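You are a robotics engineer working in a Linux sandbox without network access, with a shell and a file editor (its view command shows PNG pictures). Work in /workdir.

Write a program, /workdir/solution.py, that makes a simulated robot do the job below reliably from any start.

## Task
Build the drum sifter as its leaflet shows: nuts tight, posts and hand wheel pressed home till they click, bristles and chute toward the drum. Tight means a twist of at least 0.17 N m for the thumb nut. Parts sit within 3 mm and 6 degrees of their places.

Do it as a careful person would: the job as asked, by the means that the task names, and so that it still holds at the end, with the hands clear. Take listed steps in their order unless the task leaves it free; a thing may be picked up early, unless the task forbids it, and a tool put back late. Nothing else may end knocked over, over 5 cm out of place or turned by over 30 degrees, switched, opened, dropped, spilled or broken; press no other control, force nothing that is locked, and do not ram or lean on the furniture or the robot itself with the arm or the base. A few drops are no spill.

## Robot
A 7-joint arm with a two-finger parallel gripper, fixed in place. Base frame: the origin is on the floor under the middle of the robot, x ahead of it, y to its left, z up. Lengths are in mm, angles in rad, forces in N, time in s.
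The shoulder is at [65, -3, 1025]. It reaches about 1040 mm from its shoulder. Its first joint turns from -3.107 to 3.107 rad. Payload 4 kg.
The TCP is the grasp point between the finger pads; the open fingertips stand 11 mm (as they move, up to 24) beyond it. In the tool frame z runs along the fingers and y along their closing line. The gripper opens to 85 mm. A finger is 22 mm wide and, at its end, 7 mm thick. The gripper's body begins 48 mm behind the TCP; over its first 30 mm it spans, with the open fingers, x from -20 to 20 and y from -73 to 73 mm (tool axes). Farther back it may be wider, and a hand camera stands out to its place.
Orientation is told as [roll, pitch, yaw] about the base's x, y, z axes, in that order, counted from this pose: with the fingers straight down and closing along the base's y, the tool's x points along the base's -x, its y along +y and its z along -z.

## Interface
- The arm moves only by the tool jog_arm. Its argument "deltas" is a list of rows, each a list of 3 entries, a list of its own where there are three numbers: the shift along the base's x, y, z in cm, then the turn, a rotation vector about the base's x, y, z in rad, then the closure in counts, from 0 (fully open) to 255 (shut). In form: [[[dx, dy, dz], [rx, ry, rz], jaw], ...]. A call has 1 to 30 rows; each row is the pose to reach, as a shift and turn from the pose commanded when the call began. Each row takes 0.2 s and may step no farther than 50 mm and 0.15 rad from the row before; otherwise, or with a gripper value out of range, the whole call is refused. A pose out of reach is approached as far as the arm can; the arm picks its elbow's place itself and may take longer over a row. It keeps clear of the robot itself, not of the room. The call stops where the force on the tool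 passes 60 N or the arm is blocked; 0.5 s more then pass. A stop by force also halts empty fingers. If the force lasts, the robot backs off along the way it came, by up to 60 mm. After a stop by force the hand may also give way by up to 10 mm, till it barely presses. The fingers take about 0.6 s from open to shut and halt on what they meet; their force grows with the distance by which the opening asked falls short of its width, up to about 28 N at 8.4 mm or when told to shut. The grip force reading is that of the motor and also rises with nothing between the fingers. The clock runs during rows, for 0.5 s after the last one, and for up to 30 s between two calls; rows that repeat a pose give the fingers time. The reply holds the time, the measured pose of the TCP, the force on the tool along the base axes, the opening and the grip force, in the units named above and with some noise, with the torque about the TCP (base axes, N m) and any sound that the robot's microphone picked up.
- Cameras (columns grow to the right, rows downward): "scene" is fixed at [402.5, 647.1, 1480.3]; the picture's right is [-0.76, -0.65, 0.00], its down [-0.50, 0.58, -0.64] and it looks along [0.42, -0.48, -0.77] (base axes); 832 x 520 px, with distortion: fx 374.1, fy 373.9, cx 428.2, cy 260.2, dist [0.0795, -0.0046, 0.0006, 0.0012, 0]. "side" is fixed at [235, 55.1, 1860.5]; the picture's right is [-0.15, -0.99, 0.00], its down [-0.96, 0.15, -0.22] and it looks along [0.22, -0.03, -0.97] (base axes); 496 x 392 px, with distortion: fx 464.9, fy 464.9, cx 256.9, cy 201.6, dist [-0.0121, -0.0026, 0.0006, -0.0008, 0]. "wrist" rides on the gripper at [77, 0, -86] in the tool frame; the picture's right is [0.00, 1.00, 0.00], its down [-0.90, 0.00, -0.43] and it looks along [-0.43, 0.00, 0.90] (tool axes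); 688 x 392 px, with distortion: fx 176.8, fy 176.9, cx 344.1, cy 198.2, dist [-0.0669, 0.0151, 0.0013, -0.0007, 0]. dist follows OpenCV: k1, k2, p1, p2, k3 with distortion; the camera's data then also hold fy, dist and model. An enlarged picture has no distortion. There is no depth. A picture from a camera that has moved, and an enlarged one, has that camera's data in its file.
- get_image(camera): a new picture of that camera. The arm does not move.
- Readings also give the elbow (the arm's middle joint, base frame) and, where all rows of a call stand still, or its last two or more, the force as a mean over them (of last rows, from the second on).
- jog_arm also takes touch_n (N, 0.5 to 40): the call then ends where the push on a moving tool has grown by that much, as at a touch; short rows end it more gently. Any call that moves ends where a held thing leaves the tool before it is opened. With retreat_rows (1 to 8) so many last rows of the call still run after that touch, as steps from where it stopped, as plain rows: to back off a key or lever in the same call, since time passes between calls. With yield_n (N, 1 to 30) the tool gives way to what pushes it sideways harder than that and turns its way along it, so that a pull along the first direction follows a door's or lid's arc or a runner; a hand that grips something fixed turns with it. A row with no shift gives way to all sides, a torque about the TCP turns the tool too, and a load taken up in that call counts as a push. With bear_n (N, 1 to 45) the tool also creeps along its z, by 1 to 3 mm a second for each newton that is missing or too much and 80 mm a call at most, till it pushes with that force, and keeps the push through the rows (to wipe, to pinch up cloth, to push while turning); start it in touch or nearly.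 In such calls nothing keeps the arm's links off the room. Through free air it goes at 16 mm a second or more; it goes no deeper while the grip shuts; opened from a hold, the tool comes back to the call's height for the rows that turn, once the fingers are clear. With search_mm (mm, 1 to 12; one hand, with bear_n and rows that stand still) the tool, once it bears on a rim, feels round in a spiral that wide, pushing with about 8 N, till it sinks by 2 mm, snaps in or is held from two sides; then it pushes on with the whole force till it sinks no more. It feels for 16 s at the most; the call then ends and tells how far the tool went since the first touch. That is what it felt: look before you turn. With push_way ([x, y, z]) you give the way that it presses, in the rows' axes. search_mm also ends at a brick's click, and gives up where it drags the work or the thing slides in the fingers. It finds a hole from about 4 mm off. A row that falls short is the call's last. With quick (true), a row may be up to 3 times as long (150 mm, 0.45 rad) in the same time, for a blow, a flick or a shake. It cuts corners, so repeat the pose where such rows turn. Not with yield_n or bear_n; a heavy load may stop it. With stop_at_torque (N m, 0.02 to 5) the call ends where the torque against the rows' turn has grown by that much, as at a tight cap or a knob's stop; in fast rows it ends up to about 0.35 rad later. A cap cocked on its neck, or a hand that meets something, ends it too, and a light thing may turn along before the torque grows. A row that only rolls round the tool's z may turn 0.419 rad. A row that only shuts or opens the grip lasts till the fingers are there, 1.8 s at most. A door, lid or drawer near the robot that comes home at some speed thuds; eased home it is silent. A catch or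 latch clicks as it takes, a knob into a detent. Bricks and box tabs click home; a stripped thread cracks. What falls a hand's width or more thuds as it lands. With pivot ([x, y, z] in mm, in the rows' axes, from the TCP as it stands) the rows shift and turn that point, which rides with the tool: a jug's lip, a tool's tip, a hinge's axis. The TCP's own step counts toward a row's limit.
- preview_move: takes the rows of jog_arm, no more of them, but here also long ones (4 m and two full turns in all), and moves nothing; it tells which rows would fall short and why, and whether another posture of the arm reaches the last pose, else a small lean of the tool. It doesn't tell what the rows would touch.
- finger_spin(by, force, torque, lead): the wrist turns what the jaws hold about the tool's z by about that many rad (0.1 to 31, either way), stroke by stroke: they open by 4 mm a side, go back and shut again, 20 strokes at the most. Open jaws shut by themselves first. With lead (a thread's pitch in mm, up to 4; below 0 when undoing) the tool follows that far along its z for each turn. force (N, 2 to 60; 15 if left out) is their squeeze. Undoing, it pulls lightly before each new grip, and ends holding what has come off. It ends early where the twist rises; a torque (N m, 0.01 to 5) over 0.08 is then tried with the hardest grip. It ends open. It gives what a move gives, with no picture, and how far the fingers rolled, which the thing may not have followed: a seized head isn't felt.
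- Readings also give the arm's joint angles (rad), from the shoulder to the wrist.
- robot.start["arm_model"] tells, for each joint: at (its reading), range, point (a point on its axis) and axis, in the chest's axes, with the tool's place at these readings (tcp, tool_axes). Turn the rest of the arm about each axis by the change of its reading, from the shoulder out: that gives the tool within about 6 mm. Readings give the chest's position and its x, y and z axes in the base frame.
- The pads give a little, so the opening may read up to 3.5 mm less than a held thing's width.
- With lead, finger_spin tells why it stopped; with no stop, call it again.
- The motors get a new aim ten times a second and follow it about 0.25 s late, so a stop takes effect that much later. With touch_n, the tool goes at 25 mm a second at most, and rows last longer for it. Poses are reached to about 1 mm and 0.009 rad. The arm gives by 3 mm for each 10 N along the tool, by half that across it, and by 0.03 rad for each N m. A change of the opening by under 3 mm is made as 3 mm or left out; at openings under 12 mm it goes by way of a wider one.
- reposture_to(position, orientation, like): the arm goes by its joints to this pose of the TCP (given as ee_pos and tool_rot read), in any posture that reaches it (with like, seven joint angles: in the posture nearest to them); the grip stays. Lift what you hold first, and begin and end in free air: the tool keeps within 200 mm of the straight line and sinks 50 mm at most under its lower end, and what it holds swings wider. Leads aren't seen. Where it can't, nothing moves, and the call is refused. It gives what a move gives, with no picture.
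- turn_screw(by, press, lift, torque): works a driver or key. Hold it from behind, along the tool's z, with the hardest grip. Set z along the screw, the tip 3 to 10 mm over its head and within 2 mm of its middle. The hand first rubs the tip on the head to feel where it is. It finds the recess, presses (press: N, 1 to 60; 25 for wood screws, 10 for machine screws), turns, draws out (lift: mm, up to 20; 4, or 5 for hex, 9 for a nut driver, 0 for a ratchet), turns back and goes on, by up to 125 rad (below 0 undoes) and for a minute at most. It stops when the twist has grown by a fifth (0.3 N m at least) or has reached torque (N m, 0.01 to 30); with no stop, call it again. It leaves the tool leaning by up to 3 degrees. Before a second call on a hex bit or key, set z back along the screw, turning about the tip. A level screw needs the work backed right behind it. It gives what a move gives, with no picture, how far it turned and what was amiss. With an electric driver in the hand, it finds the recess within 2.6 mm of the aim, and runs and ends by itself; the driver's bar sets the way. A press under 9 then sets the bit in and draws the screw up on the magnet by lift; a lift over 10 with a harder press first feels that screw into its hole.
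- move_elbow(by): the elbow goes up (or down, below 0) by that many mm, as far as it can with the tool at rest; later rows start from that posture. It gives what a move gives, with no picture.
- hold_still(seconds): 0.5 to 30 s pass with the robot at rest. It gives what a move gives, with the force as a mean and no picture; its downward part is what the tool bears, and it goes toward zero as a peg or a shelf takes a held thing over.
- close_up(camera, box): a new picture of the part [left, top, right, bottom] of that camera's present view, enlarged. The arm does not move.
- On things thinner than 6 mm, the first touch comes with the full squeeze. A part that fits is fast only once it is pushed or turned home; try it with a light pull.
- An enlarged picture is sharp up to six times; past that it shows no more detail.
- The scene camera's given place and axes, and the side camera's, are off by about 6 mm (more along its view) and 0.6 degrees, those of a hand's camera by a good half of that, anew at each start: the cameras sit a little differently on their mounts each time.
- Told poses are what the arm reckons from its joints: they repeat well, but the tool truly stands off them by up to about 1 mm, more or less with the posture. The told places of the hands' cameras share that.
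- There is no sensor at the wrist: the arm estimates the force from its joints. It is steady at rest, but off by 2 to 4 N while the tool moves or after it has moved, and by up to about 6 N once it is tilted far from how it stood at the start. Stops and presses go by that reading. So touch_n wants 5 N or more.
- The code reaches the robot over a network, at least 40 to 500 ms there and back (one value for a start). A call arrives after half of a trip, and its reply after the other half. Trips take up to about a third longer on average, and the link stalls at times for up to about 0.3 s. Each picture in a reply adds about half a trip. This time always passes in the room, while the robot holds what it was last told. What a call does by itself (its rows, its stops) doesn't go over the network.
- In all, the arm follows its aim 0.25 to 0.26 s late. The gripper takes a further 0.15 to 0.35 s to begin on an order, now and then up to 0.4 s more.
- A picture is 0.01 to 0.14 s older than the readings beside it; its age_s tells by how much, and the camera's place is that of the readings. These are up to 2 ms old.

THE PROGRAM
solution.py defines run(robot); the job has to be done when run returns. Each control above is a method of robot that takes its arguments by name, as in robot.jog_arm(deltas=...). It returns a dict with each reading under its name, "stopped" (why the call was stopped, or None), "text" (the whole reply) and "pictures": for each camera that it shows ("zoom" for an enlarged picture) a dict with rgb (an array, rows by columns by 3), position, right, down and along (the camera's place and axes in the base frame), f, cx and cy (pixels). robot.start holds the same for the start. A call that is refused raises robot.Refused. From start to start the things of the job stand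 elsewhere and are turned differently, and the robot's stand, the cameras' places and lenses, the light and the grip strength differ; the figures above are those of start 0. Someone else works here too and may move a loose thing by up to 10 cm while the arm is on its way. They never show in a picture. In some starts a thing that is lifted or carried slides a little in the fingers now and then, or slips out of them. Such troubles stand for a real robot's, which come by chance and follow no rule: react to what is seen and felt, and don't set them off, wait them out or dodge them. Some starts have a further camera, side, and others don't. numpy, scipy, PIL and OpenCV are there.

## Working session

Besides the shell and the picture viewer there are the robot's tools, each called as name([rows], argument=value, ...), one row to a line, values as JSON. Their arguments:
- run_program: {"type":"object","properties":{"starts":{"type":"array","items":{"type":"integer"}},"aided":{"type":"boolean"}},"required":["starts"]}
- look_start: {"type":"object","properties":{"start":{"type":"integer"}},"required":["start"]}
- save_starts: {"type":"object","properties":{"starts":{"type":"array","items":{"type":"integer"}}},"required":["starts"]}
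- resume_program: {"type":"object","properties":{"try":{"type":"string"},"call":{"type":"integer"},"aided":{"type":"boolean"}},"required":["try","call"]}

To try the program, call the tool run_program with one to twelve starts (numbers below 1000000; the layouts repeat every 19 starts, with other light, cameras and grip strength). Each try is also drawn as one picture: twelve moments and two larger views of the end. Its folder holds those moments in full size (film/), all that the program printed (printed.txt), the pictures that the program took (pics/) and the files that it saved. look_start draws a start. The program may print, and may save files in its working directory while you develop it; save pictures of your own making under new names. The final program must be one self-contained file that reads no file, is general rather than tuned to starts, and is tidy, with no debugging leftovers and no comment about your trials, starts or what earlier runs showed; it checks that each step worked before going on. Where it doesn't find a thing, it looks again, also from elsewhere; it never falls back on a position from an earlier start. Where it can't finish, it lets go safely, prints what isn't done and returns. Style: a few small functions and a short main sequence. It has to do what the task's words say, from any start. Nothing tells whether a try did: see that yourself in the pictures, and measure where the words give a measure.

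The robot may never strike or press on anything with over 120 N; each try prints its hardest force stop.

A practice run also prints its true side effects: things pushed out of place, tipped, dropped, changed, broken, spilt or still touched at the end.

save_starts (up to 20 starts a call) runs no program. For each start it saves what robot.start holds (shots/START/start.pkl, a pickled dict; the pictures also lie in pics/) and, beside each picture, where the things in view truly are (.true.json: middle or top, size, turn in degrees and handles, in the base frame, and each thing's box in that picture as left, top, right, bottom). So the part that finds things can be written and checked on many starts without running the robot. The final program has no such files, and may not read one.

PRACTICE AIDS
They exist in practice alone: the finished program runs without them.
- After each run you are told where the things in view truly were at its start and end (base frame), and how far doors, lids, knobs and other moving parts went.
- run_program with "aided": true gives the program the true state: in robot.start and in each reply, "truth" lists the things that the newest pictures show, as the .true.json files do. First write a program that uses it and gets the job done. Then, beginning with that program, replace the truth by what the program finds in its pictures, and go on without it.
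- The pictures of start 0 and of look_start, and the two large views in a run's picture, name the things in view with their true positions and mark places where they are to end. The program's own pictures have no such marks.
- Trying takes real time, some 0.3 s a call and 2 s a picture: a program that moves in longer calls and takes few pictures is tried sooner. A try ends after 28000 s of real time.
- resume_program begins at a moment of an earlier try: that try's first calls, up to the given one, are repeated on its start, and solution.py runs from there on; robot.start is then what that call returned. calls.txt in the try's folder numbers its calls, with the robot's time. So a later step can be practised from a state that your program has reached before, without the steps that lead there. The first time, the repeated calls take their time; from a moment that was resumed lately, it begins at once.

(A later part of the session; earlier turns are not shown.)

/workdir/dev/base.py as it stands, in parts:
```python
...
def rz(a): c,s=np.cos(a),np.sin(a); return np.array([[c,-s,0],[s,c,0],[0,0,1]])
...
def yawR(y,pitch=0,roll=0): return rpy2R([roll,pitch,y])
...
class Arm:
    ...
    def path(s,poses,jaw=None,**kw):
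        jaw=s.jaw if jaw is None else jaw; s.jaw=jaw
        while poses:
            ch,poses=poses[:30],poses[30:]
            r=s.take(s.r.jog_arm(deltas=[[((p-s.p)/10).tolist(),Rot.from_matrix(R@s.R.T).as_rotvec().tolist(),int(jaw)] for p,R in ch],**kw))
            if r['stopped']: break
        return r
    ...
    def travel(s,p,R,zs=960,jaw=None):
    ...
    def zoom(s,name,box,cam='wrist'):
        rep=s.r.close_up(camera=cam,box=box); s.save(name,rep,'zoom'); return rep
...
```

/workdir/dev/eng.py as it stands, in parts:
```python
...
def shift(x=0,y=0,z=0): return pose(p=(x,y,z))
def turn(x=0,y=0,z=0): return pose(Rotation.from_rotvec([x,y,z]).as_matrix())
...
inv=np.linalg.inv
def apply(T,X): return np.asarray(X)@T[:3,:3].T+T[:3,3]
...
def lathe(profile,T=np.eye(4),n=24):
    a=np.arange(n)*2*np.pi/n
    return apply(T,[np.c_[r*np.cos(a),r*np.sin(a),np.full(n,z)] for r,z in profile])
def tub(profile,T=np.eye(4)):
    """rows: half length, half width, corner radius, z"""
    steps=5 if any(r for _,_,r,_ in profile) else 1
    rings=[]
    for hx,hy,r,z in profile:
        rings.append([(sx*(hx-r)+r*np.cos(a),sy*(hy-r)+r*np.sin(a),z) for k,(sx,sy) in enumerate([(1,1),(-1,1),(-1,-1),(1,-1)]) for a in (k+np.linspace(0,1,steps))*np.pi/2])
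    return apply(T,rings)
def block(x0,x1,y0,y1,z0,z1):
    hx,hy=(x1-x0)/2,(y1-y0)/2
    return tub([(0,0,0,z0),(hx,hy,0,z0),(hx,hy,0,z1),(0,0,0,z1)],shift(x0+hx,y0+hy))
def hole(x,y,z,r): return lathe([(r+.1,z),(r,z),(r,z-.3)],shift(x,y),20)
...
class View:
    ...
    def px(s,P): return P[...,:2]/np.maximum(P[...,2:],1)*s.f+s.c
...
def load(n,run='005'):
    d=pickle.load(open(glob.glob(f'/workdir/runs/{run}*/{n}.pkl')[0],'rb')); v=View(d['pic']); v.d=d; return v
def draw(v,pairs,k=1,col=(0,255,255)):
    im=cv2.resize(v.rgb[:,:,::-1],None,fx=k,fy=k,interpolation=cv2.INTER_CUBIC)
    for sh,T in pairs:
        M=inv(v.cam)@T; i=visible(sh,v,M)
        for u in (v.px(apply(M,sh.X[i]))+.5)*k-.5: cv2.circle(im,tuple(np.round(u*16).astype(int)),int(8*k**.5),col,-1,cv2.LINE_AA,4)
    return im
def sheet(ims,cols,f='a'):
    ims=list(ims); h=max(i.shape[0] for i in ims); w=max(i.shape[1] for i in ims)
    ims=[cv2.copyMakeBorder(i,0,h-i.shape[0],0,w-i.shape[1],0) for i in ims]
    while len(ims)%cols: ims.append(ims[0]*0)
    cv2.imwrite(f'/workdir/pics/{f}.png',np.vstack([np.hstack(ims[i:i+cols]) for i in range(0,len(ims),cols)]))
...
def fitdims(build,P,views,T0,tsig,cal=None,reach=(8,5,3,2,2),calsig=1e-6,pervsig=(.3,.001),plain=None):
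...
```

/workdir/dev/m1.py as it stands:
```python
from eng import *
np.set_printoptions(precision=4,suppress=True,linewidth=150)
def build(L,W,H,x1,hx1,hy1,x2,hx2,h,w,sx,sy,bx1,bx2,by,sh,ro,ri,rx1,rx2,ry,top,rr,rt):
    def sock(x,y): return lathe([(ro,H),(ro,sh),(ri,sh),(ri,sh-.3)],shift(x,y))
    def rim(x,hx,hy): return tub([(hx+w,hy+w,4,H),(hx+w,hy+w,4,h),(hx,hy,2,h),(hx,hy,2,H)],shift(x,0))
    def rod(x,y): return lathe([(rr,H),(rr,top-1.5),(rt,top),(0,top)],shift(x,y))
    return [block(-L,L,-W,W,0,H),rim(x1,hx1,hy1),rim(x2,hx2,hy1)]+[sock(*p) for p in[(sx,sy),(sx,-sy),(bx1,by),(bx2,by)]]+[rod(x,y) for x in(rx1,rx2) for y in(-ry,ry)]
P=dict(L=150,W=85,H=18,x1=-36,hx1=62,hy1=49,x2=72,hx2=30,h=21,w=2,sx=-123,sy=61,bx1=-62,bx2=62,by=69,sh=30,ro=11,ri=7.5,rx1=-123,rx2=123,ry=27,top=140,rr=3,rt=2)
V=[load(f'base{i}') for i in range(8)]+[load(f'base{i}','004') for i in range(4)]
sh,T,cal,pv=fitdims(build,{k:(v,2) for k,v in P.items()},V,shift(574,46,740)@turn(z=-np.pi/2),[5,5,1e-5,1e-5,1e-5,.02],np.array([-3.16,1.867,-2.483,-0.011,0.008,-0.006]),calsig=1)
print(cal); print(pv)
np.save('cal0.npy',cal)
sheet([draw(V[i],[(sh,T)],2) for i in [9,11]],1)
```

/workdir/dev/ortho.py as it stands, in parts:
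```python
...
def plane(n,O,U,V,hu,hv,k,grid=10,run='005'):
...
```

View /workdir/pics/a.png

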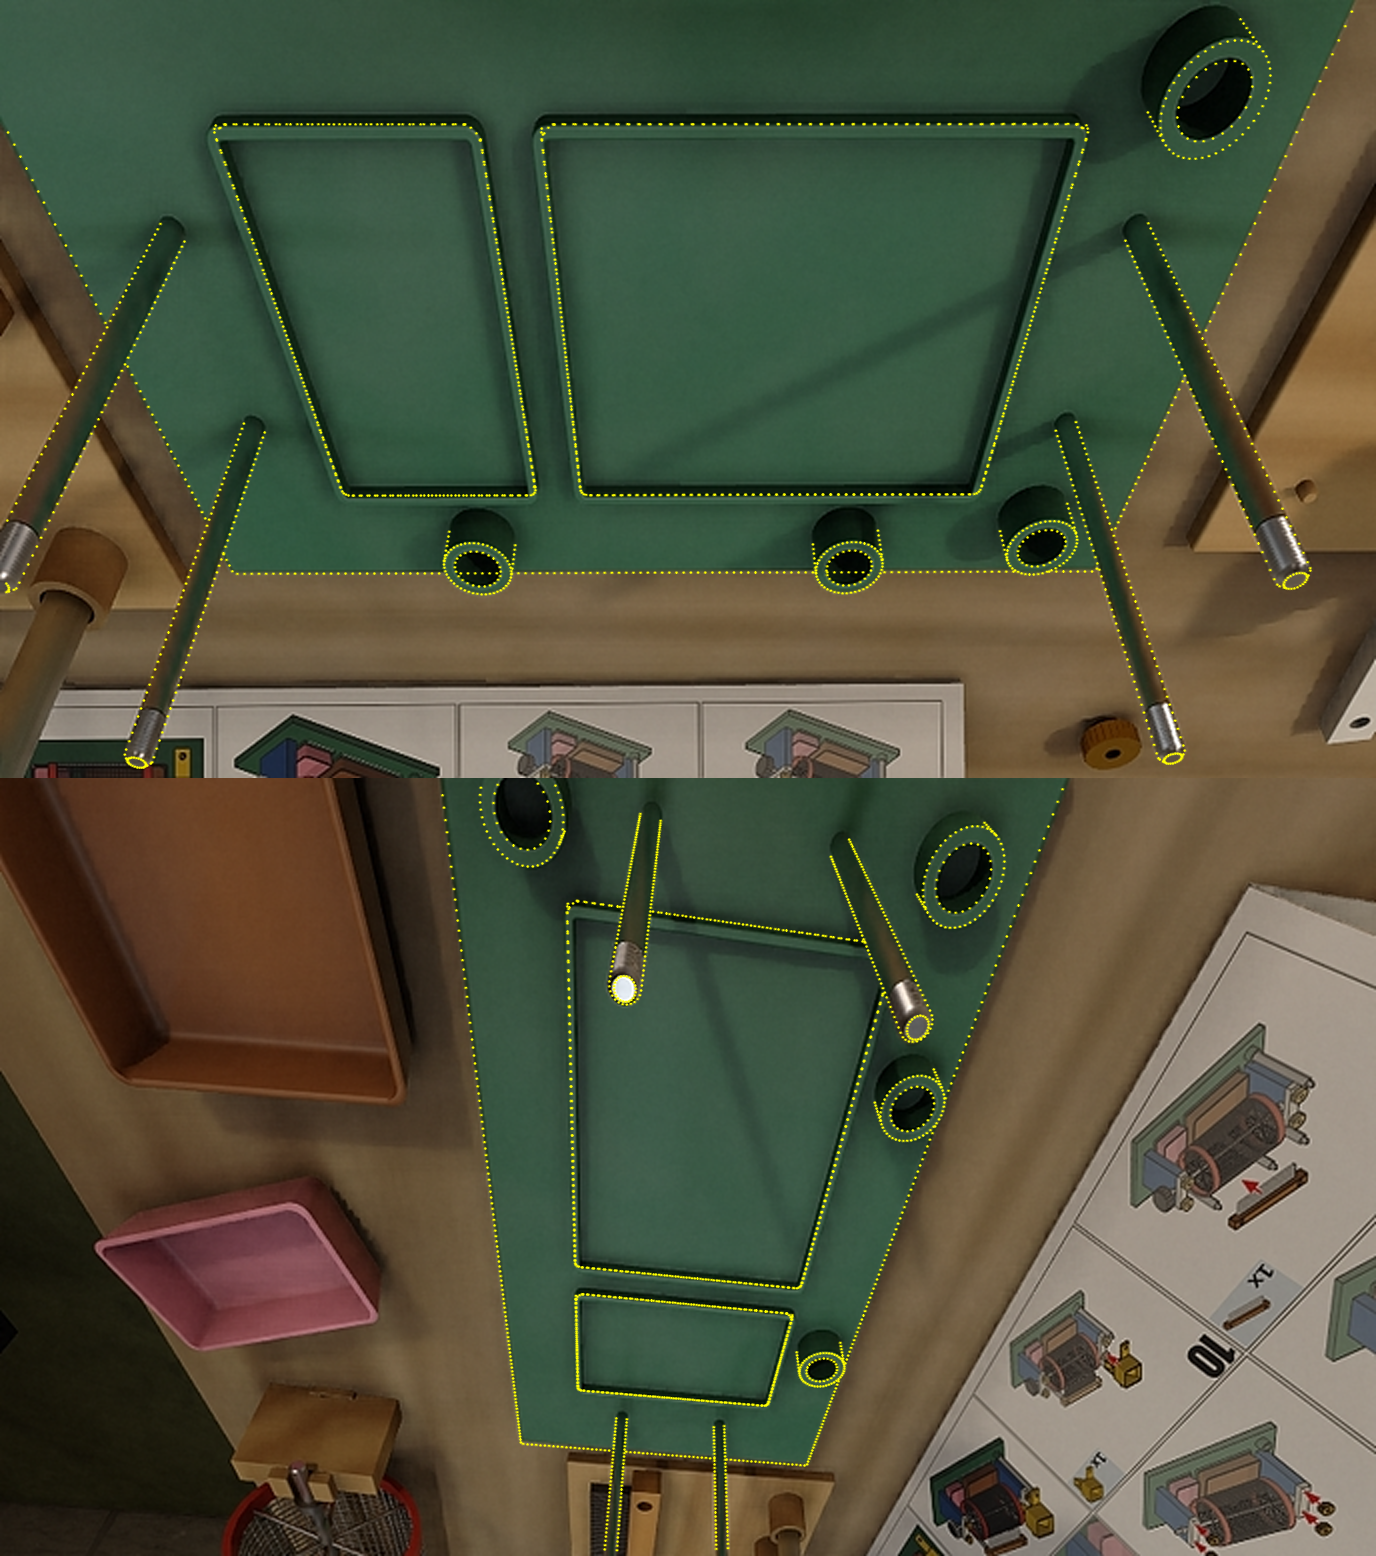

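```bash
cd /workdir/dev; python3 - <<'E'
s=open('m1.py').read()
s=s.replace("sh,T,cal,pv=fitdims(build,{k:(v,2) for k,v in P.items()}","P.update(rx1=-120,rx2=120,sx=-120,sy=60,bx1=-60,bx2=60,by=68,w=2.5,hx1=61.5,hx2=29.5,hy1=49.5,x1=-37,x2=71,sh=33,top=142,H=17,h=21)\nsh,T,cal,pv=fitdims(build,{k:(v,1e-4 if k in('rx1','rx2','w') else 2) for k,v in P.items()}").replace("+[load(f'base{i}','004') for i in range(4)]","+[load(f'base{i}','004') for i in range(2)]").replace("[9,11]","[9,3]").replace("calsig=1)","calsig=1,reach=(5,3,2,2,2))").replace("-3.16,1.867,-2.483,-0.011,0.008,-0.006","-2.1,2.3,2.4,-.0054,.003,.0025")
open('m1.py','w').write(s)
E
python3 m1.py
cat > m2.py <<'E'
from eng import *
import sys
np.set_printoptions(precision=4,suppress=True,linewidth=150)
cal=np.load('cal0.npy'); d=np.pi/180
def F(build,P,names,T,ts=(3,3,.01,1e-5,1e-5,.03),fixed=(),**k):
    V=[load(*n.split(':')) for n in names.split()]
    sh,T,_,pv=fitdims(build,{k:(v,1e-4 if k in fixed else 1.5) for k,v in P.items()},V,T,ts,cal,pervsig=(.2,.0007),**k); return [(v,sh,T) for v in V]
def crop(v,sh,T,k=2):
    uv=v.px(apply(inv(v.cam)@T,sh.X)); c=(np.clip(uv,0,[688,389]).max(0)+np.clip(uv,0,[688,389]).min(0))/2; ext=np.ptp(np.clip(uv,0,[688,389]),axis=0)+20
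    k=min(660/ext[0],440/ext[1],4); im=draw(v,[(sh,T)],k)
    return cv2.getRectSubPix(im,(660,440),tuple(c*k))
out=[]
def stand(hx,hy,H,y,r,n,nd,c):
    return [block(-hx,hx,-hy,hy,0,H),hole(0,y,H,r),hole(0,-y,H,r),block(-hx,hx,-c,c,H-.1,H)]
print('stand');o=F(stand,dict(hx=9,hy=40,H=100,y=27,r=3.7,n=4.5,nd=9,c=8),'stand1 stand2 stand0:004 stand1:004 stand2:004',shift(605,355,749)@turn(z=-90*d)); out+=[o[1],o[2]]
def keeper(hx,hy,H,y,r): return [block(-hx,hx,-hy,hy,0,H),hole(0,y,H,r),hole(0,-y,H,r)]
print('keeper');o=F(keeper,dict(hx=9,hy=40,H=12,y=27,r=3.7),'keep0 nut0:004 stand2 hop1',shift(506,329,749)@turn(z=-12*d)); out+=[o[1]]
def pan(hx,hy,H,t,w,r): return [tub([(0,0,0,0),(hx-t,hy-t,r,0),(hx,hy,r,H),(hx-w,hy-w,r-w,H),(hx-w-t,hy-w-t,r-w,2.5),(0,0,0,2.5)])]
print('long');o=F(pan,dict(hx=62,hy=50,H=30,t=4,w=2.5,r=6),'pan0 pan1 pan2 pan0:004 base3',shift(416,143,740)@turn(z=-88*d),reach=(4,3,2,2)); out+=[o[2]]
print('short');o=F(pan,dict(hx=30,hy=50,H=30,t=4,w=2.5,r=6),'pan1 pan2 pan0:004 pan1:004 base2',shift(380,-1,740)@turn(z=108*d),reach=(4,3,2,2)); out+=[o[3]]
def brush(hx,hy,H,x,r,bx,by,z0,z1): return [block(-hx,hx,-hy,hy,0,H),hole(x,0,H,r),hole(-x,0,H,r),block(-bx,bx,-by,-hy,z0,z1)]
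print('brush');o=F(brush,dict(hx=74,hy=9,H=18,x=60,r=4.7,bx=55,by=35,z0=5,z1=13),'brush0 brush1 brush0:004 brush1:004',shift(565,-206,749)@turn(z=-90*d)); out+=[o[1]]
def wheel(r,z0,H,c): return [lathe([(0,z0),(r-c,z0),(r,z0+c),(r,H-c),(r-c,H),(0,H)])]
print('wheel');o=F(wheel,dict(r=23,z0=7,H=25,c=2),'wheel0 wheel1 post0:004 post1:004 brush1:004',shift(563,-371,740),(3,3,.01,1e-5,1e-5,1e-5)); out+=[o[1]]
def nut(r,z0,H,h): return [lathe([(0,z0),(r,z0),(r,H),(h,H),(h,H-.3)])]
print('nut');o=F(nut,dict(r=11,z0=5,H=15,h=3),'stand2:004 stand2 hop1 nut1',shift(509,398,749),(3,3,.01,1e-5,1e-5,1e-5),reach=(5,3,2)); out+=[o[0]]
def post(r,z,H,r2,z2,r3,ro,ri,zh): return [lathe([(r,0),(r,z),(r2,z),(r2,z2),(r3,H),(0,H)]),lathe([(ro,0),(ro,zh),(ri,zh),(ri,zh-.3)])]
print('post');o=F(post,dict(r=7,z=138,H=150,r2=4,z2=146,r3=2,ro=11,ri=8,zh=28),'post1 post0:004 post1:004',shift(658,-255,749),(3,3,.01,.005,.005,1e-5)); out+=[o[1]]
sheet([crop(*o) for o in out],3)
E
python3 m2.py
```

```text
L=149.17(0.09) W=83.99(0.05) H=18.41(0.46) x1=-35.55(0.04) hx1=60.97(0.03) hy1=48.70(0.02) x2=71.63(0.05) hx2=29.45(0.03) h=18.05(0.43) w=2.50(0.00) sx=-120.14(0.06) sy=60.12(0.04) bx1=-59.99(0.06) bx2=60.35(0.07) by=68.11(0.05) sh=34.34(0.43) ro=10.79(0.03) ri=7.38(0.03) rx1=-120.00(0.00) rx2=120.00(0.00) ry=27.01(0.02) top=143.05(0.45) rr=2.90(0.01) rt=2.08(0.34)
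   pos [574.06  46.34 740.  ] rpy [  0.     0.   -90.22] score 0.7
[-1.7913  2.5422  2.6067 -0.0055  0.0019  0.0024]
[[ 0.3518 -0.2679  0.0995  0.0011 -0.0002 -0.0004]
 [-0.4086  0.0008  0.2235  0.0005 -0.0008 -0.0026]
 [-0.0507  0.2178  0.1861 -0.0008 -0.0004 -0.001 ]
 [-0.217   0.1698 -0.3034 -0.0011  0.      0.0005]
 [ 0.1624  0.0349 -0.386  -0.001   0.0017  0.0017]
 [ 0.0868  0.3223 -0.4801  0.0001 -0.0002  0.0011]
 [ 0.0137  0.0175  0.0519 -0.0007  0.0005  0.0004]
 [-0.0004  0.5443 -0.286  -0.0002  0.0012 -0.0007]
 [ 0.0943 -0.6316  0.3404  0.0004 -0.0004 -0.0008]
 [-0.0293 -0.4054  0.5563  0.0019 -0.0013  0.0018]]
stand
hx=9.00(0.02) hy=40.06(0.04) H=100.71(0.12) y=27.18(0.07) r=3.90(0.05) n=4.50(1.50) nd=9.00(1.50) c=7.48(0.05)
   pos [604.8  356.62 749.  ] rpy [  0.     0.   -90.26] score 0.68
keeper
hx=8.97(0.03) hy=39.98(0.07) H=12.90(0.13) y=26.37(0.09) r=3.32(0.06)
   pos [505.72 330.69 749.  ] rpy [  0.    -0.   -11.86] score 0.62
long
hx=62.08(0.06) hy=49.77(0.04) H=28.52(0.12) t=4.68(0.05) w=1.18(0.04) r=5.88(0.18)
   pos [415.51 144.22 740.  ] rpy [  0.    -0.   -87.77] score 0.48
short
hx=28.72(0.04) hy=48.97(0.05) H=29.72(0.08) t=2.48(0.04) w=0.06(0.04) r=6.21(0.17)
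   pos [380.15  -0.67 740.  ] rpy [ -0.    -0.   107.47] score 0.51
brush
hx=74.20(0.08) hy=8.95(0.02) H=17.51(0.14) x=60.36(0.07) r=4.92(0.03) bx=54.36(0.07) by=35.40(0.06) z0=8.24(0.17) z1=17.37(0.15)
   pos [ 565.32 -204.24  749.  ] rpy [  0.     0.   -90.11] score 0.66
wheel
r=24.12(0.04) z0=6.96(0.29) H=26.02(0.27) c=2.02(0.04)
   pos [ 562.93 -369.08  740.  ] rpy [-0. -0.  0.] score 0.69
nut
r=11.75(0.05) z0=6.26(0.34) H=16.02(0.30) h=3.20(0.10)
   pos [508.63 399.38 749.  ] rpy [-0.  0. -0.] score 0.71
post
r=7.03(0.03) z=139.98(0.30) H=149.70(1.29) r2=4.03(0.09) z2=145.75(0.60) r3=1.52(0.88) ro=11.58(0.07) ri=8.23(0.11) zh=27.42(0.47)
   pos [ 658.51 -253.33  749.  ] rpy [-0.03 -0.21  0.  ] score 0.61
```

View /workdir/pics/a.png

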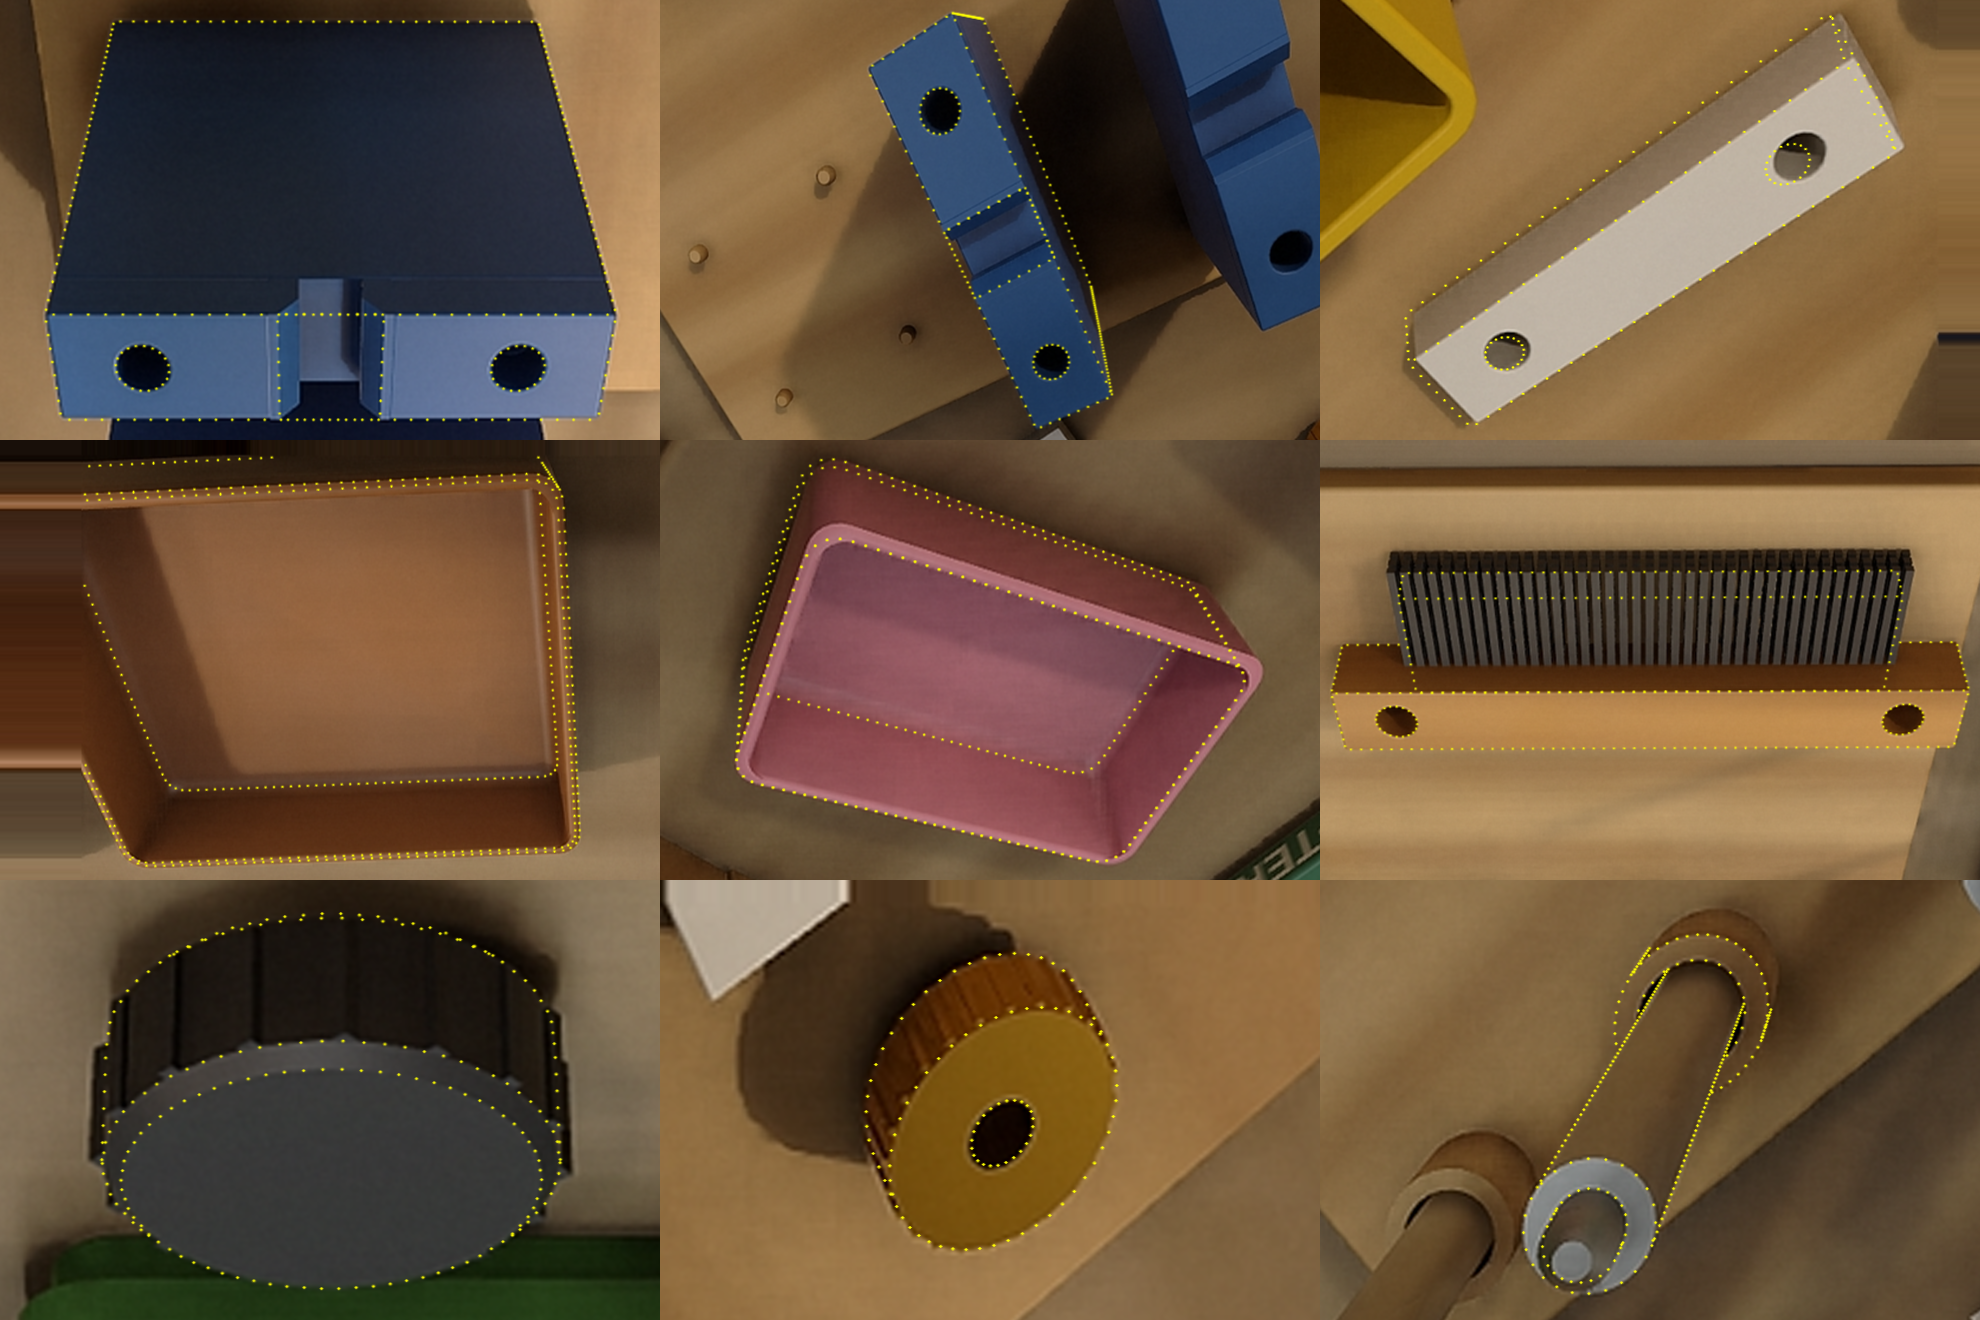

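```bash
cd /workdir/dev; python3 - <<'E'
s=open('m2.py').read()
s=s[:s.index('def stand')]
open('mh.py','w').write(s)
E
cat > m3.py <<'E'
from mh import *
def hop(hx,hy,z0,z1,w,r,b0,b1,bz0,bz1,by,hxx,hr):
    return [tub([(hx,hy,r,z0-.1),(hx,hy,r,z0),(hx,hy,r,z1),(hx-w,hy-w,r-w,z1),(hx-w,hy-w,r-w,z1-20)]),block(b0,b1,-by,by,bz0,bz1),hole(hxx,60,bz1,hr),hole(hxx,-60,bz1,hr)]
o=F(hop,dict(hx=28,hy=30,z0=-1,z1=39,w=2.5,r=5,b0=-22,b1=-2,bz0=-7,bz1=-1,by=72,hxx=-12,hr=5),'hop1 hop2 hop3 hop4 hop0:004 hop1:004 hop2:004 hop3:004',shift(405,332,784.5)@turn(z=-8*d)@turn(y=12*d),(2,2,2,.05,.05,.03),fixed=('z1','w'),reach=(20,14,10,6,4,3,2))
out=[o[i] for i in (1,2,3,5,6,7)]
def drum(R,a0,a1,b0,b1,ri,r,e0,e1,c0,c1,c2,cw,cr):
    ring=lambda a,b: lathe([(ri,a+1),(ri,a),(R,a),(R,b),(ri,b),(ri,b-1)],n=48)
    col=lambda c: lathe([(r,c-cw),(cr,c-cw),(cr,c+cw),(r,c+cw)])
    return [ring(a0,a1),ring(b0,b1),lathe([(0,e0),(r,e0),(r,-85),(0,-85)]),lathe([(0,85),(r,85),(r,e1),(0,e1)]),col(c0),col(c1),col(c2)]
o=F(drum,dict(R=52,a0=-80,a1=-66,b0=66,b1=80,ri=47,r=4,e0=-136,e1=160,c0=-106,c1=106,c2=136,cw=3,cr=7),'drum0 drum1 drum2 drum3 drum4 drum5',shift(376.8,-220,802.5)@turn(z=-94*d)@turn(y=90*d),(2,2,2,.02,.02,1e-5),fixed=('c1',),reach=(10,6,4,3,2),plain=[lathe([(49,-70),(49,70)])])
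out+=[o[i] for i in (1,2,3)]
sheet([crop(*o) for o in out],3)
E
python3 m3.py
```

```text
hx=27.78(0.02) hy=28.78(0.02) z0=-1.00(1.50) z1=39.00(0.00) w=2.50(0.00) r=5.16(0.10) b0=-22.98(0.05) b1=-1.17(0.05) bz0=-3.26(0.08) bz1=-3.17(0.05) by=72.03(0.06) hxx=-12.07(0.06) hr=4.90(0.03)
   pos [405.51 332.97 785.01] rpy [-0.07 12.19 -7.93] score 0.61
R=51.62(0.05) a0=-80.54(0.13) a1=-62.74(0.12) b0=62.66(0.07) b1=78.62(0.07) ri=46.80(0.05) r=2.93(0.03) e0=-135.15(0.18) e1=158.81(0.13) c0=-106.44(0.14) c1=106.00(0.00) c2=138.40(0.07) cw=3.06(0.03) cr=7.84(0.05)
   pos [ 376.53 -219.9   803.46] rpy [  0.03  89.92 -94.03] score 0.38
```

View /workdir/pics/a.png

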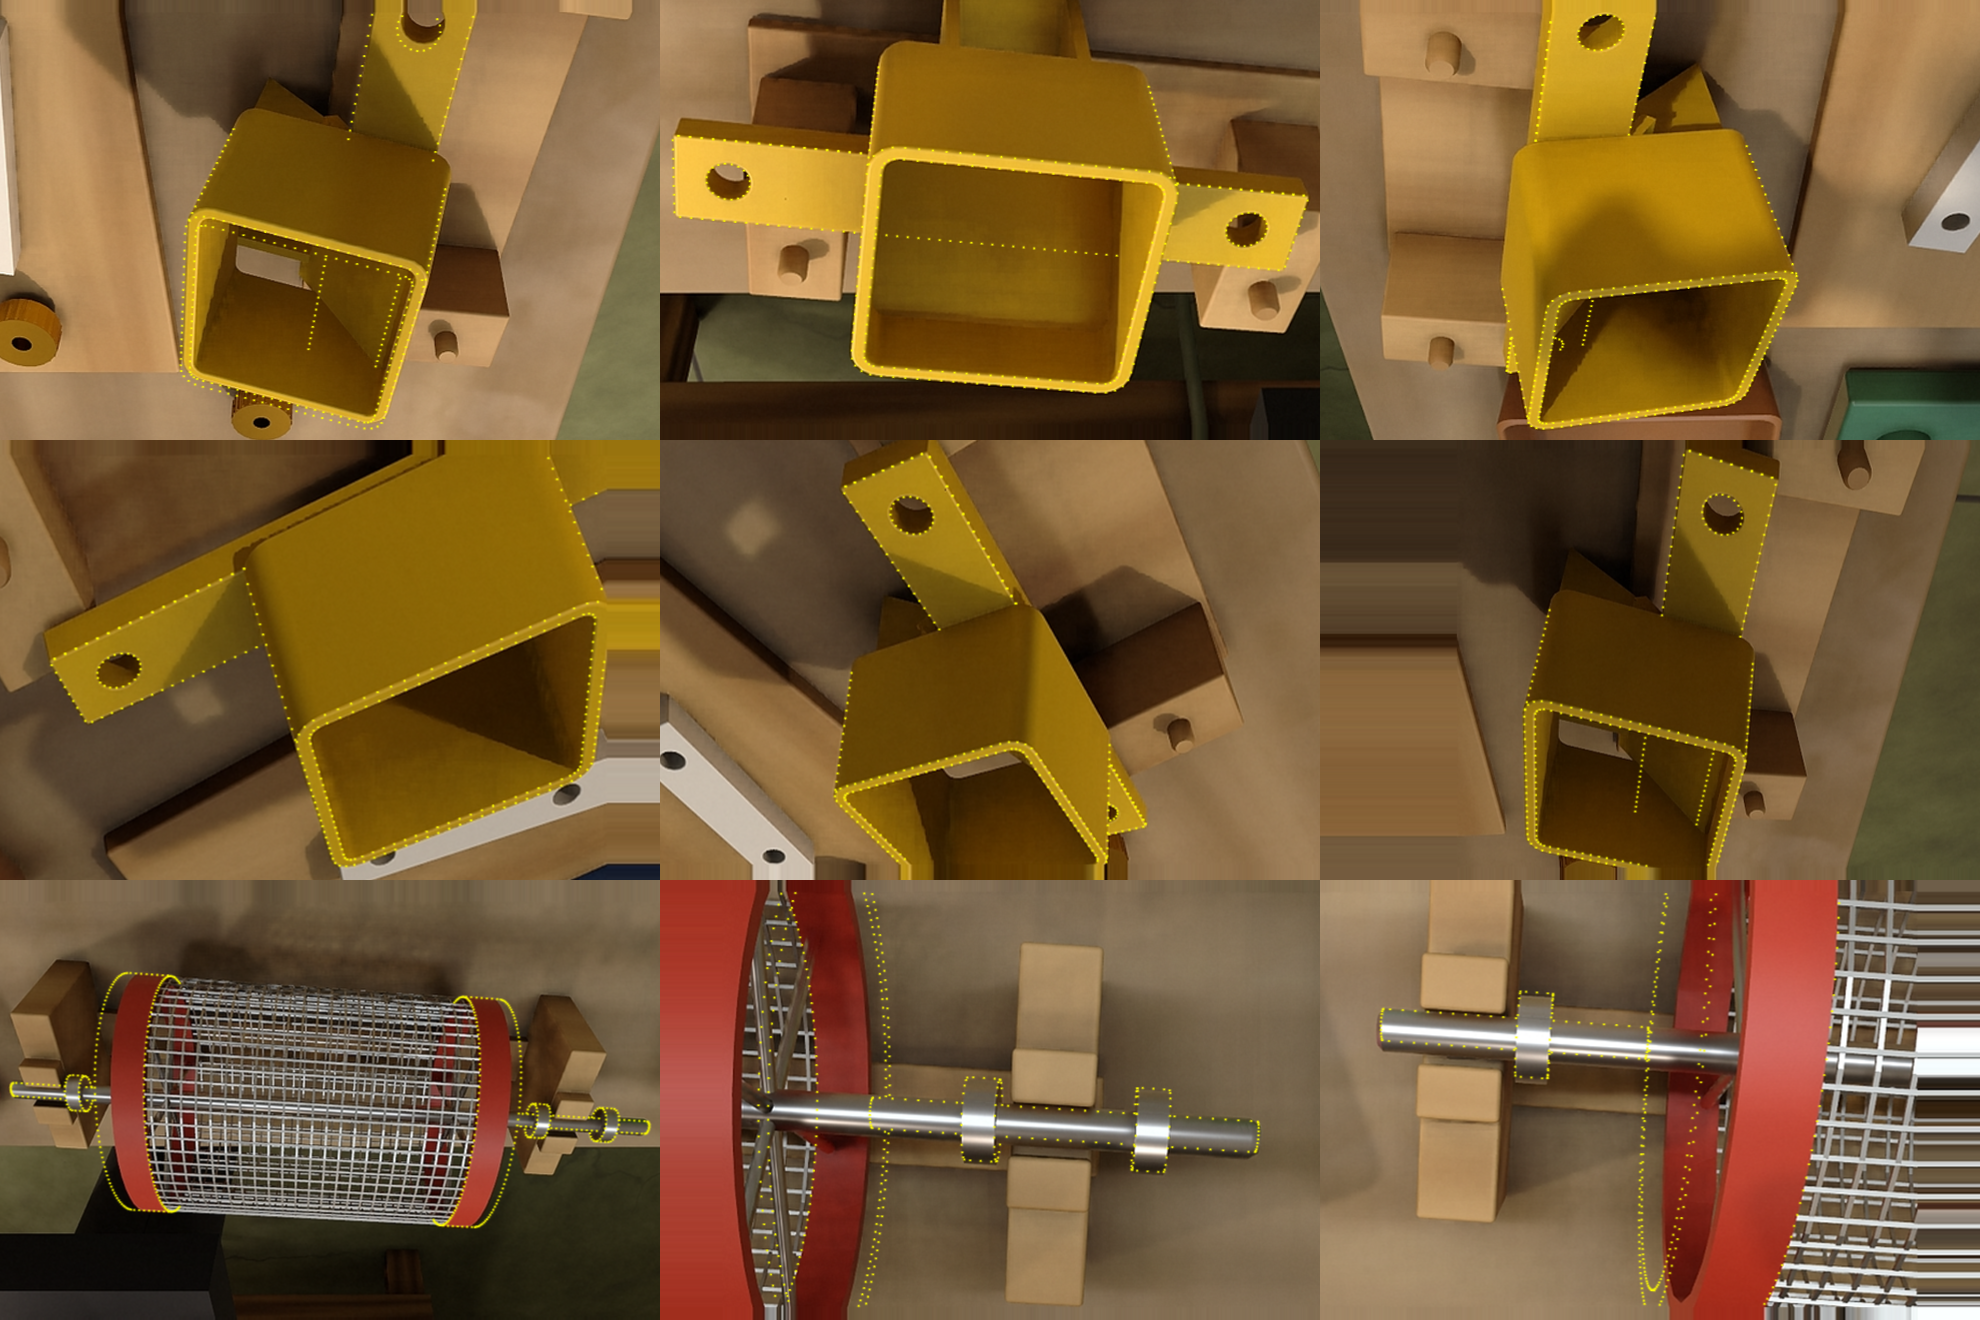

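```bash
cd /workdir; cat dev/base.py > solution.py; cat >> solution.py <<'E'
def run(robot):
    a=Arm(robot); pi=np.pi
    P=robot.start['pictures']['scene']
    def shot(n):
        a.path([(a.p,a.R)]*3)
        c=(a.p-a.R[:,2]*90-P['position'])@np.array([P['right'],P['down'],P['along']]).T
        u,v=c[:2]/c[2]*P['f']+[P['cx'],P['cy']]; h=150*P['f']/c[2]
        a.zoom(n,[int(u-h*1.2),int(v-h),int(u+h*1.2),int(v+h)],'scene')
    p=np.array([520,150,1060.])
    d=p+[0,0,90]-P['position']; az=np.arctan2(d[1],d[0])
    a.travel(p,yawR(az,0.35)); shot('f0')
    for j in (150,255):
        a.path([(a.p,a.R)]*4,jaw=j); shot(f'f{j}')
    a.travel(p,Rot.from_rotvec(rz(az)[:,1]*.35).as_matrix()@yawR(az-pi/2)); shot('s255')
    a.path([(a.p,a.R)]*4,jaw=0); shot('s0')
    a.travel(p,yawR(az+pi,-0.35)); shot('b0')
E
```

```text
(no output)
```

run_program(starts=[4])

```text
start 4: the program crashed; ended at 4 s after 3 calls; force stops 0; side effects: none; picture: runs/006_start4/film.png
truly, at the start (base frame, mm): long catch pan middle [404.0, 204.0, 755.0], turned -89.0 degrees; short catch pan middle [389.0, 82.0, 755.0], turned -89.0 degrees; drum stand middle [606.0, 488.0, 799.0], turned -93.0 degrees; axle keeper middle [710.0, 462.0, 746.0], turned -157.0 degrees; drum stand middle [604.0, 439.0, 799.0], turned -93.0 degrees; axle keeper middle [487.0, 380.0, 755.0], turned 171.0 degrees; mesh drum middle [375.0, -143.0, 802.0], turned -179.0 degrees; drum brush middle [552.0, -101.0, 758.0], turned -90.0 degrees; feed hopper middle [375.0, 431.0, 787.0], turned 14.0 degrees; thumb nut middle [457.0, 532.0, 751.0], turned 28.0 degrees; thumb nut middle [549.0, 394.0, 756.0], turned -128.0 degrees; thumb nut middle [526.0, 452.0, 756.0], turned -27.0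 degrees; thumb nut middle [625.0, 552.0, 747.0], turned -124.0 degrees; hand wheel middle [820.0, -162.0, 752.0], turned 172.0 degrees; metal post middle [658.0, -49.0, 824.0], turned -90.0 degrees; metal post middle [658.0, -99.0, 824.0], turned -90.0 degrees
truly, at the end (base frame, mm): long catch pan middle [404.0, 204.0, 755.0], turned -89.0 degrees; short catch pan middle [389.0, 82.0, 755.0], turned -89.0 degrees; drum stand middle [606.0, 488.0, 799.0], turned -93.0 degrees; axle keeper middle [710.0, 462.0, 746.0], turned -157.0 degrees; drum stand middle [604.0, 439.0, 799.0], turned -93.0 degrees; axle keeper middle [487.0, 380.0, 755.0], turned 171.0 degrees; mesh drum middle [375.0, -143.0, 802.0], turned -179.0 degrees; drum brush middle [552.0, -101.0, 758.0], turned -90.0 degrees; feed hopper middle [375.0, 431.0, 787.0], turned 14.0 degrees; thumb nut middle [457.0, 532.0, 751.0], turned 28.0 degrees; thumb nut middle [549.0, 394.0, 756.0], turned -128.0 degrees; thumb nut middle [526.0, 452.0, 756.0], turned -27.0 degrees; thumb nut middle [625.0, 552.0, 747.0], turned -124.0 degrees; hand wheel middle [820.0, -162.0, 752.0], turned 172.0 degrees; metal post middle [658.0, -49.0, 824.0], turned -90.0 degrees; metal post middle [658.0, -99.0, 824.0], turned -90.0 degrees
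Traceback (most recent call last):
  File "solution.py", line 88, in run
    a.travel(p,yawR(az,0.35)); shot('f0')
                               ~~~~^^^^^^
  File "solution.py", line 85, in shot
    a.zoom(n,[int(u-h*1.2),int(v-h),int(u+h*1.2),int(v+h)],'scene')
    ~~~~~~^^^^^^^^^^^^^^^^^^^^^^^^^^^^^^^^^^^^^^^^^^^^^^^^^^^^^^^^^
  File "solution.py", line 60, in zoom
    rep=s.r.close_up(camera=cam,box=box); s.save(name,rep,'zoom'); return rep
Refused: -86 is not a number from 0 to 520
```

```bash
cd /workdir/dev; python3 - <<'E'
from ortho import *
from eng import sheet
o=[]
for n in 'f0 f150 f255 s0 s255 b0'.split():
    d=load(n,'006'); R=d['R']; U=R[:,0] if n[0]=='s' else R[:,1]
    o.append(plane(n,d['p']-R[:,2]*100,U,-R[:,2],120,140,2.6,run='006'))
sheet(o,3)
E
```

```text
Traceback (most recent call last):
  File "<stdin>", line 5, in <module>
  File "/workdir/dev/ortho.py", line 3, in load
    return pickle.load(open(glob.glob(f'/workdir/runs/{run}*/{n}.pkl')[0],'rb'))
                            ~~~~~~~~~~~~~~~~~~~~~~~~~~~~~~~~~~~~~~~~~~^^^
IndexError: list index out of range
```

View /workdir/pics/a.png

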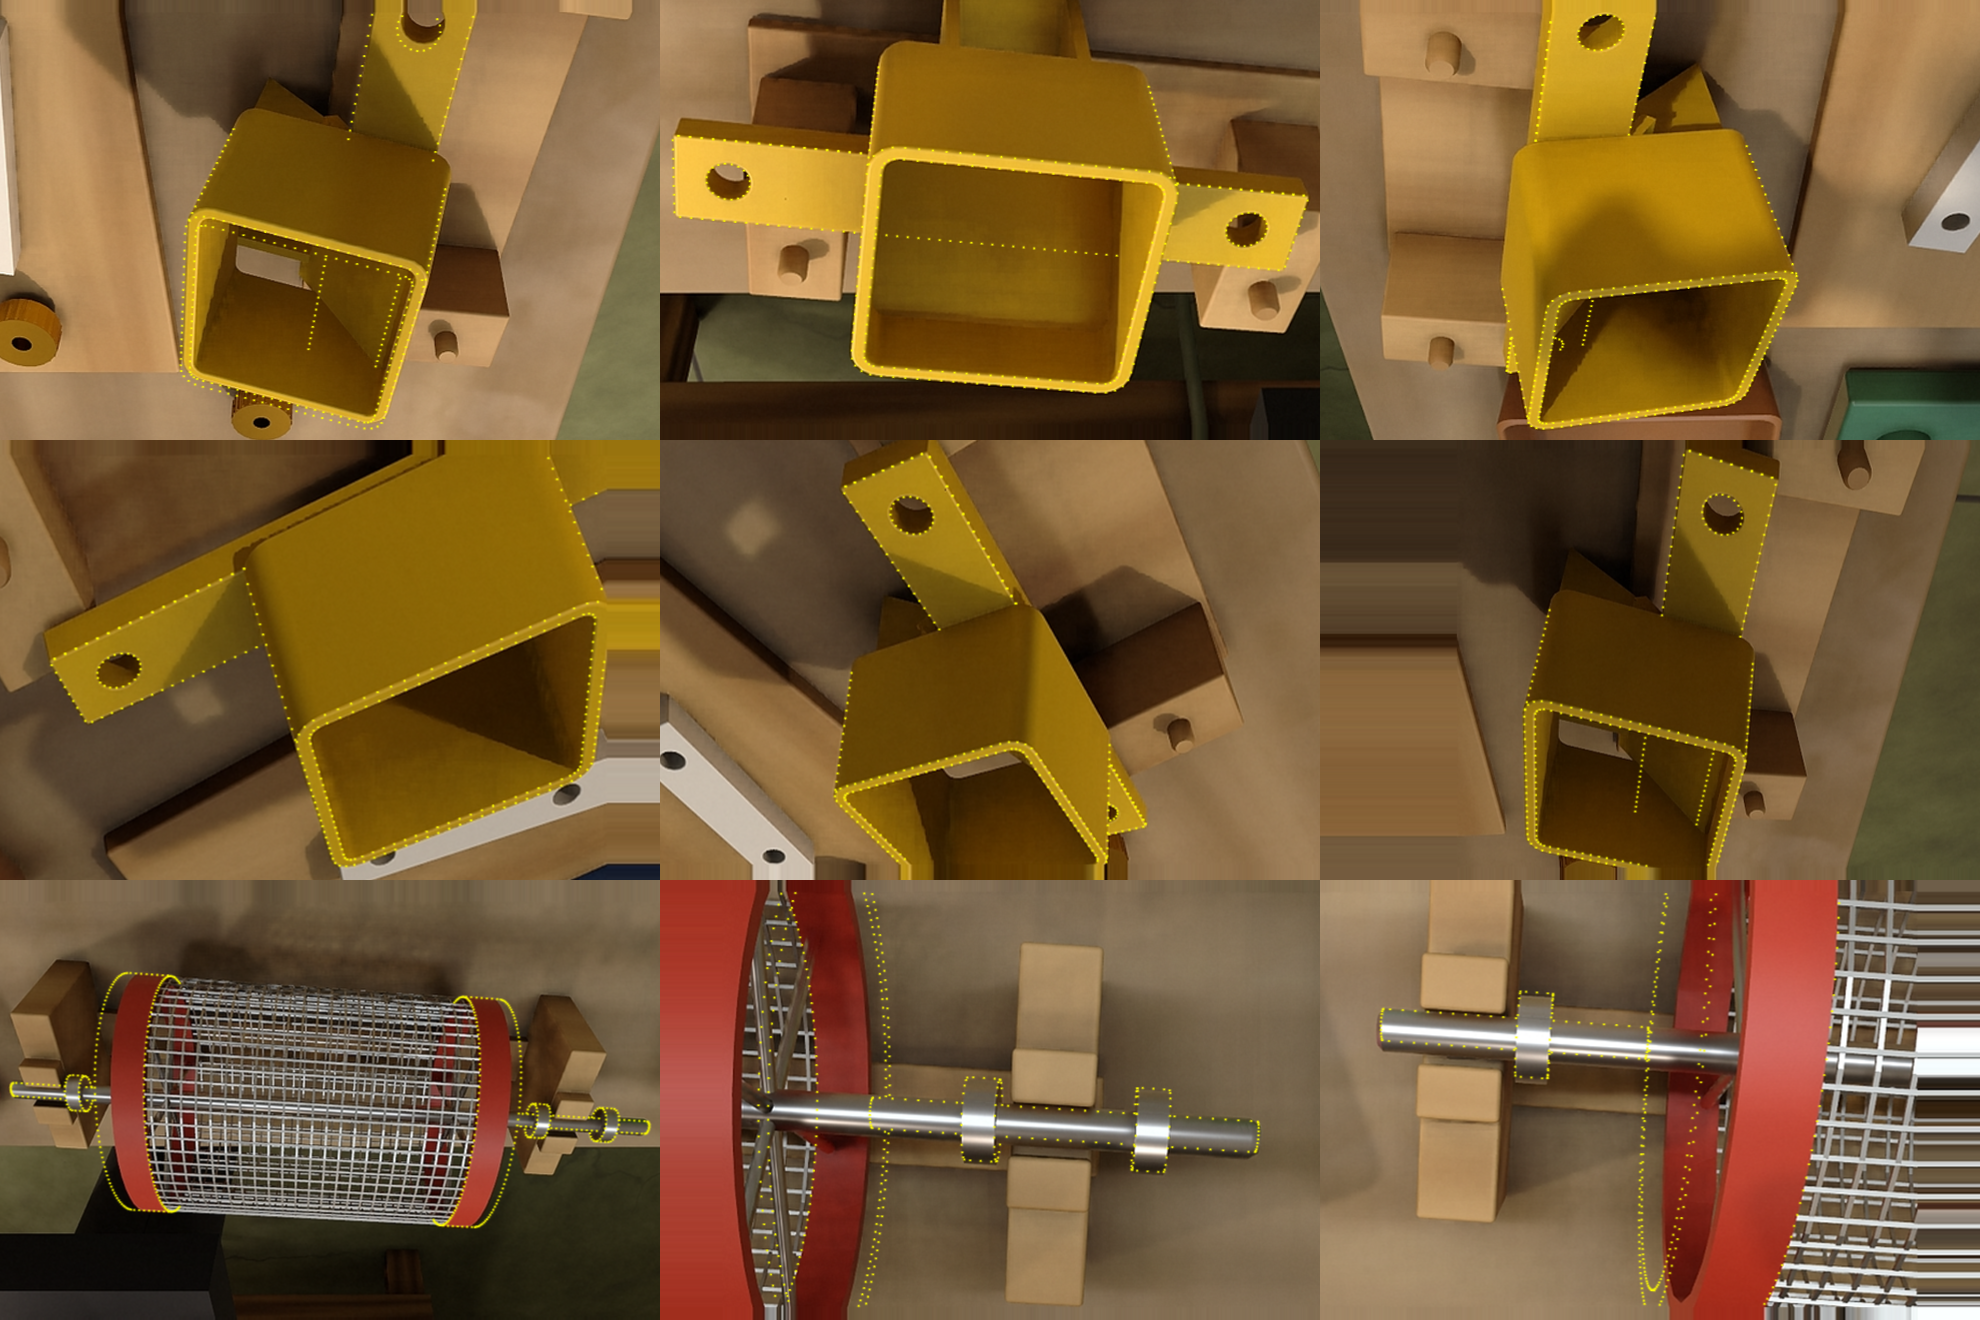

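```bash
cd /workdir; sed -i 's/p=np.array(\[520,150,1060.\])/p=np.array([400,330,1010.])/; s/a.zoom(n,\[int(u-h\*1.2),int(v-h),int(u+h\*1.2),int(v+h)\]/a.zoom(n,[max(0,int(u-h*1.2)),max(0,int(v-h)),min(832,int(u+h*1.2)),min(520,int(v+h))]/; s/0\.35/0.4/g; s/\*\.35/*.4/' solution.py
```

```text
(no output)
```

run_program(starts=[16])

```text
start 16: the program ran to its end; ended at 22 s after 18 calls; force stops 0; side effects: none; picture: runs/007_start16/film.png
truly, at the start (base frame, mm): long catch pan middle [266.0, 362.0, 755.0], turned -111.0 degrees; short catch pan middle [344.0, 270.0, 755.0], turned -47.0 degrees; drum stand middle [218.0, 716.0, 799.0], turned -43.0 degrees; axle keeper middle [306.0, 620.0, 755.0], turned -135.0 degrees; drum stand middle [254.0, 681.0, 799.0], turned -43.0 degrees; axle keeper middle [215.0, 808.0, 746.0], turned 153.0 degrees; mesh drum middle [486.0, 124.0, 802.0], turned -142.0 degrees; drum brush middle [603.0, 221.0, 758.0], turned 145.0 degrees; feed hopper middle [110.0, 526.0, 787.0], turned 45.0 degrees; thumb nut middle [179.0, 575.0, 756.0], turned -109.0 degrees; thumb nut middle [39.0, 690.0, 747.0], turned -119.0 degrees; thumb nut middle [27.0, 512.0, 747.0], turned -84.0 degrees; thumb nut middle [233.0, 597.0, 756.0], turned 139.0 degrees; hand wheel middle [707.0, 129.0, 752.0], turned 94.0 degrees; metal post middle [646.0, 356.0, 824.0], turned -45.0 degrees; metal post middle [681.0, 320.0, 824.0], turned -45.0 degrees
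truly, at the end (base frame, mm): long catch pan middle [266.0, 362.0, 755.0], turned -111.0 degrees; short catch pan middle [344.0, 270.0, 755.0], turned -47.0 degrees; drum stand middle [218.0, 716.0, 799.0], turned -43.0 degrees; axle keeper middle [306.0, 620.0, 755.0], turned -135.0 degrees; drum stand middle [254.0, 681.0, 799.0], turned -43.0 degrees; axle keeper middle [215.0, 808.0, 746.0], turned 153.0 degrees; mesh drum middle [486.0, 124.0, 802.0], turned -142.0 degrees; drum brush middle [603.0, 221.0, 758.0], turned 145.0 degrees; feed hopper middle [110.0, 526.0, 787.0], turned 45.0 degrees; thumb nut middle [179.0, 575.0, 756.0], turned -109.0 degrees; thumb nut middle [39.0, 690.0, 747.0], turned -119.0 degrees; thumb nut middle [27.0, 512.0, 747.0], turned -84.0 degrees; thumb nut middle [233.0, 597.0, 756.0], turned 139.0 degrees; hand wheel middle [707.0, 129.0, 752.0], turned 94.0 degrees; metal post middle [646.0, 356.0, 824.0], turned -45.0 degrees; metal post middle [681.0, 320.0, 824.0], turned -45.0 degrees
```

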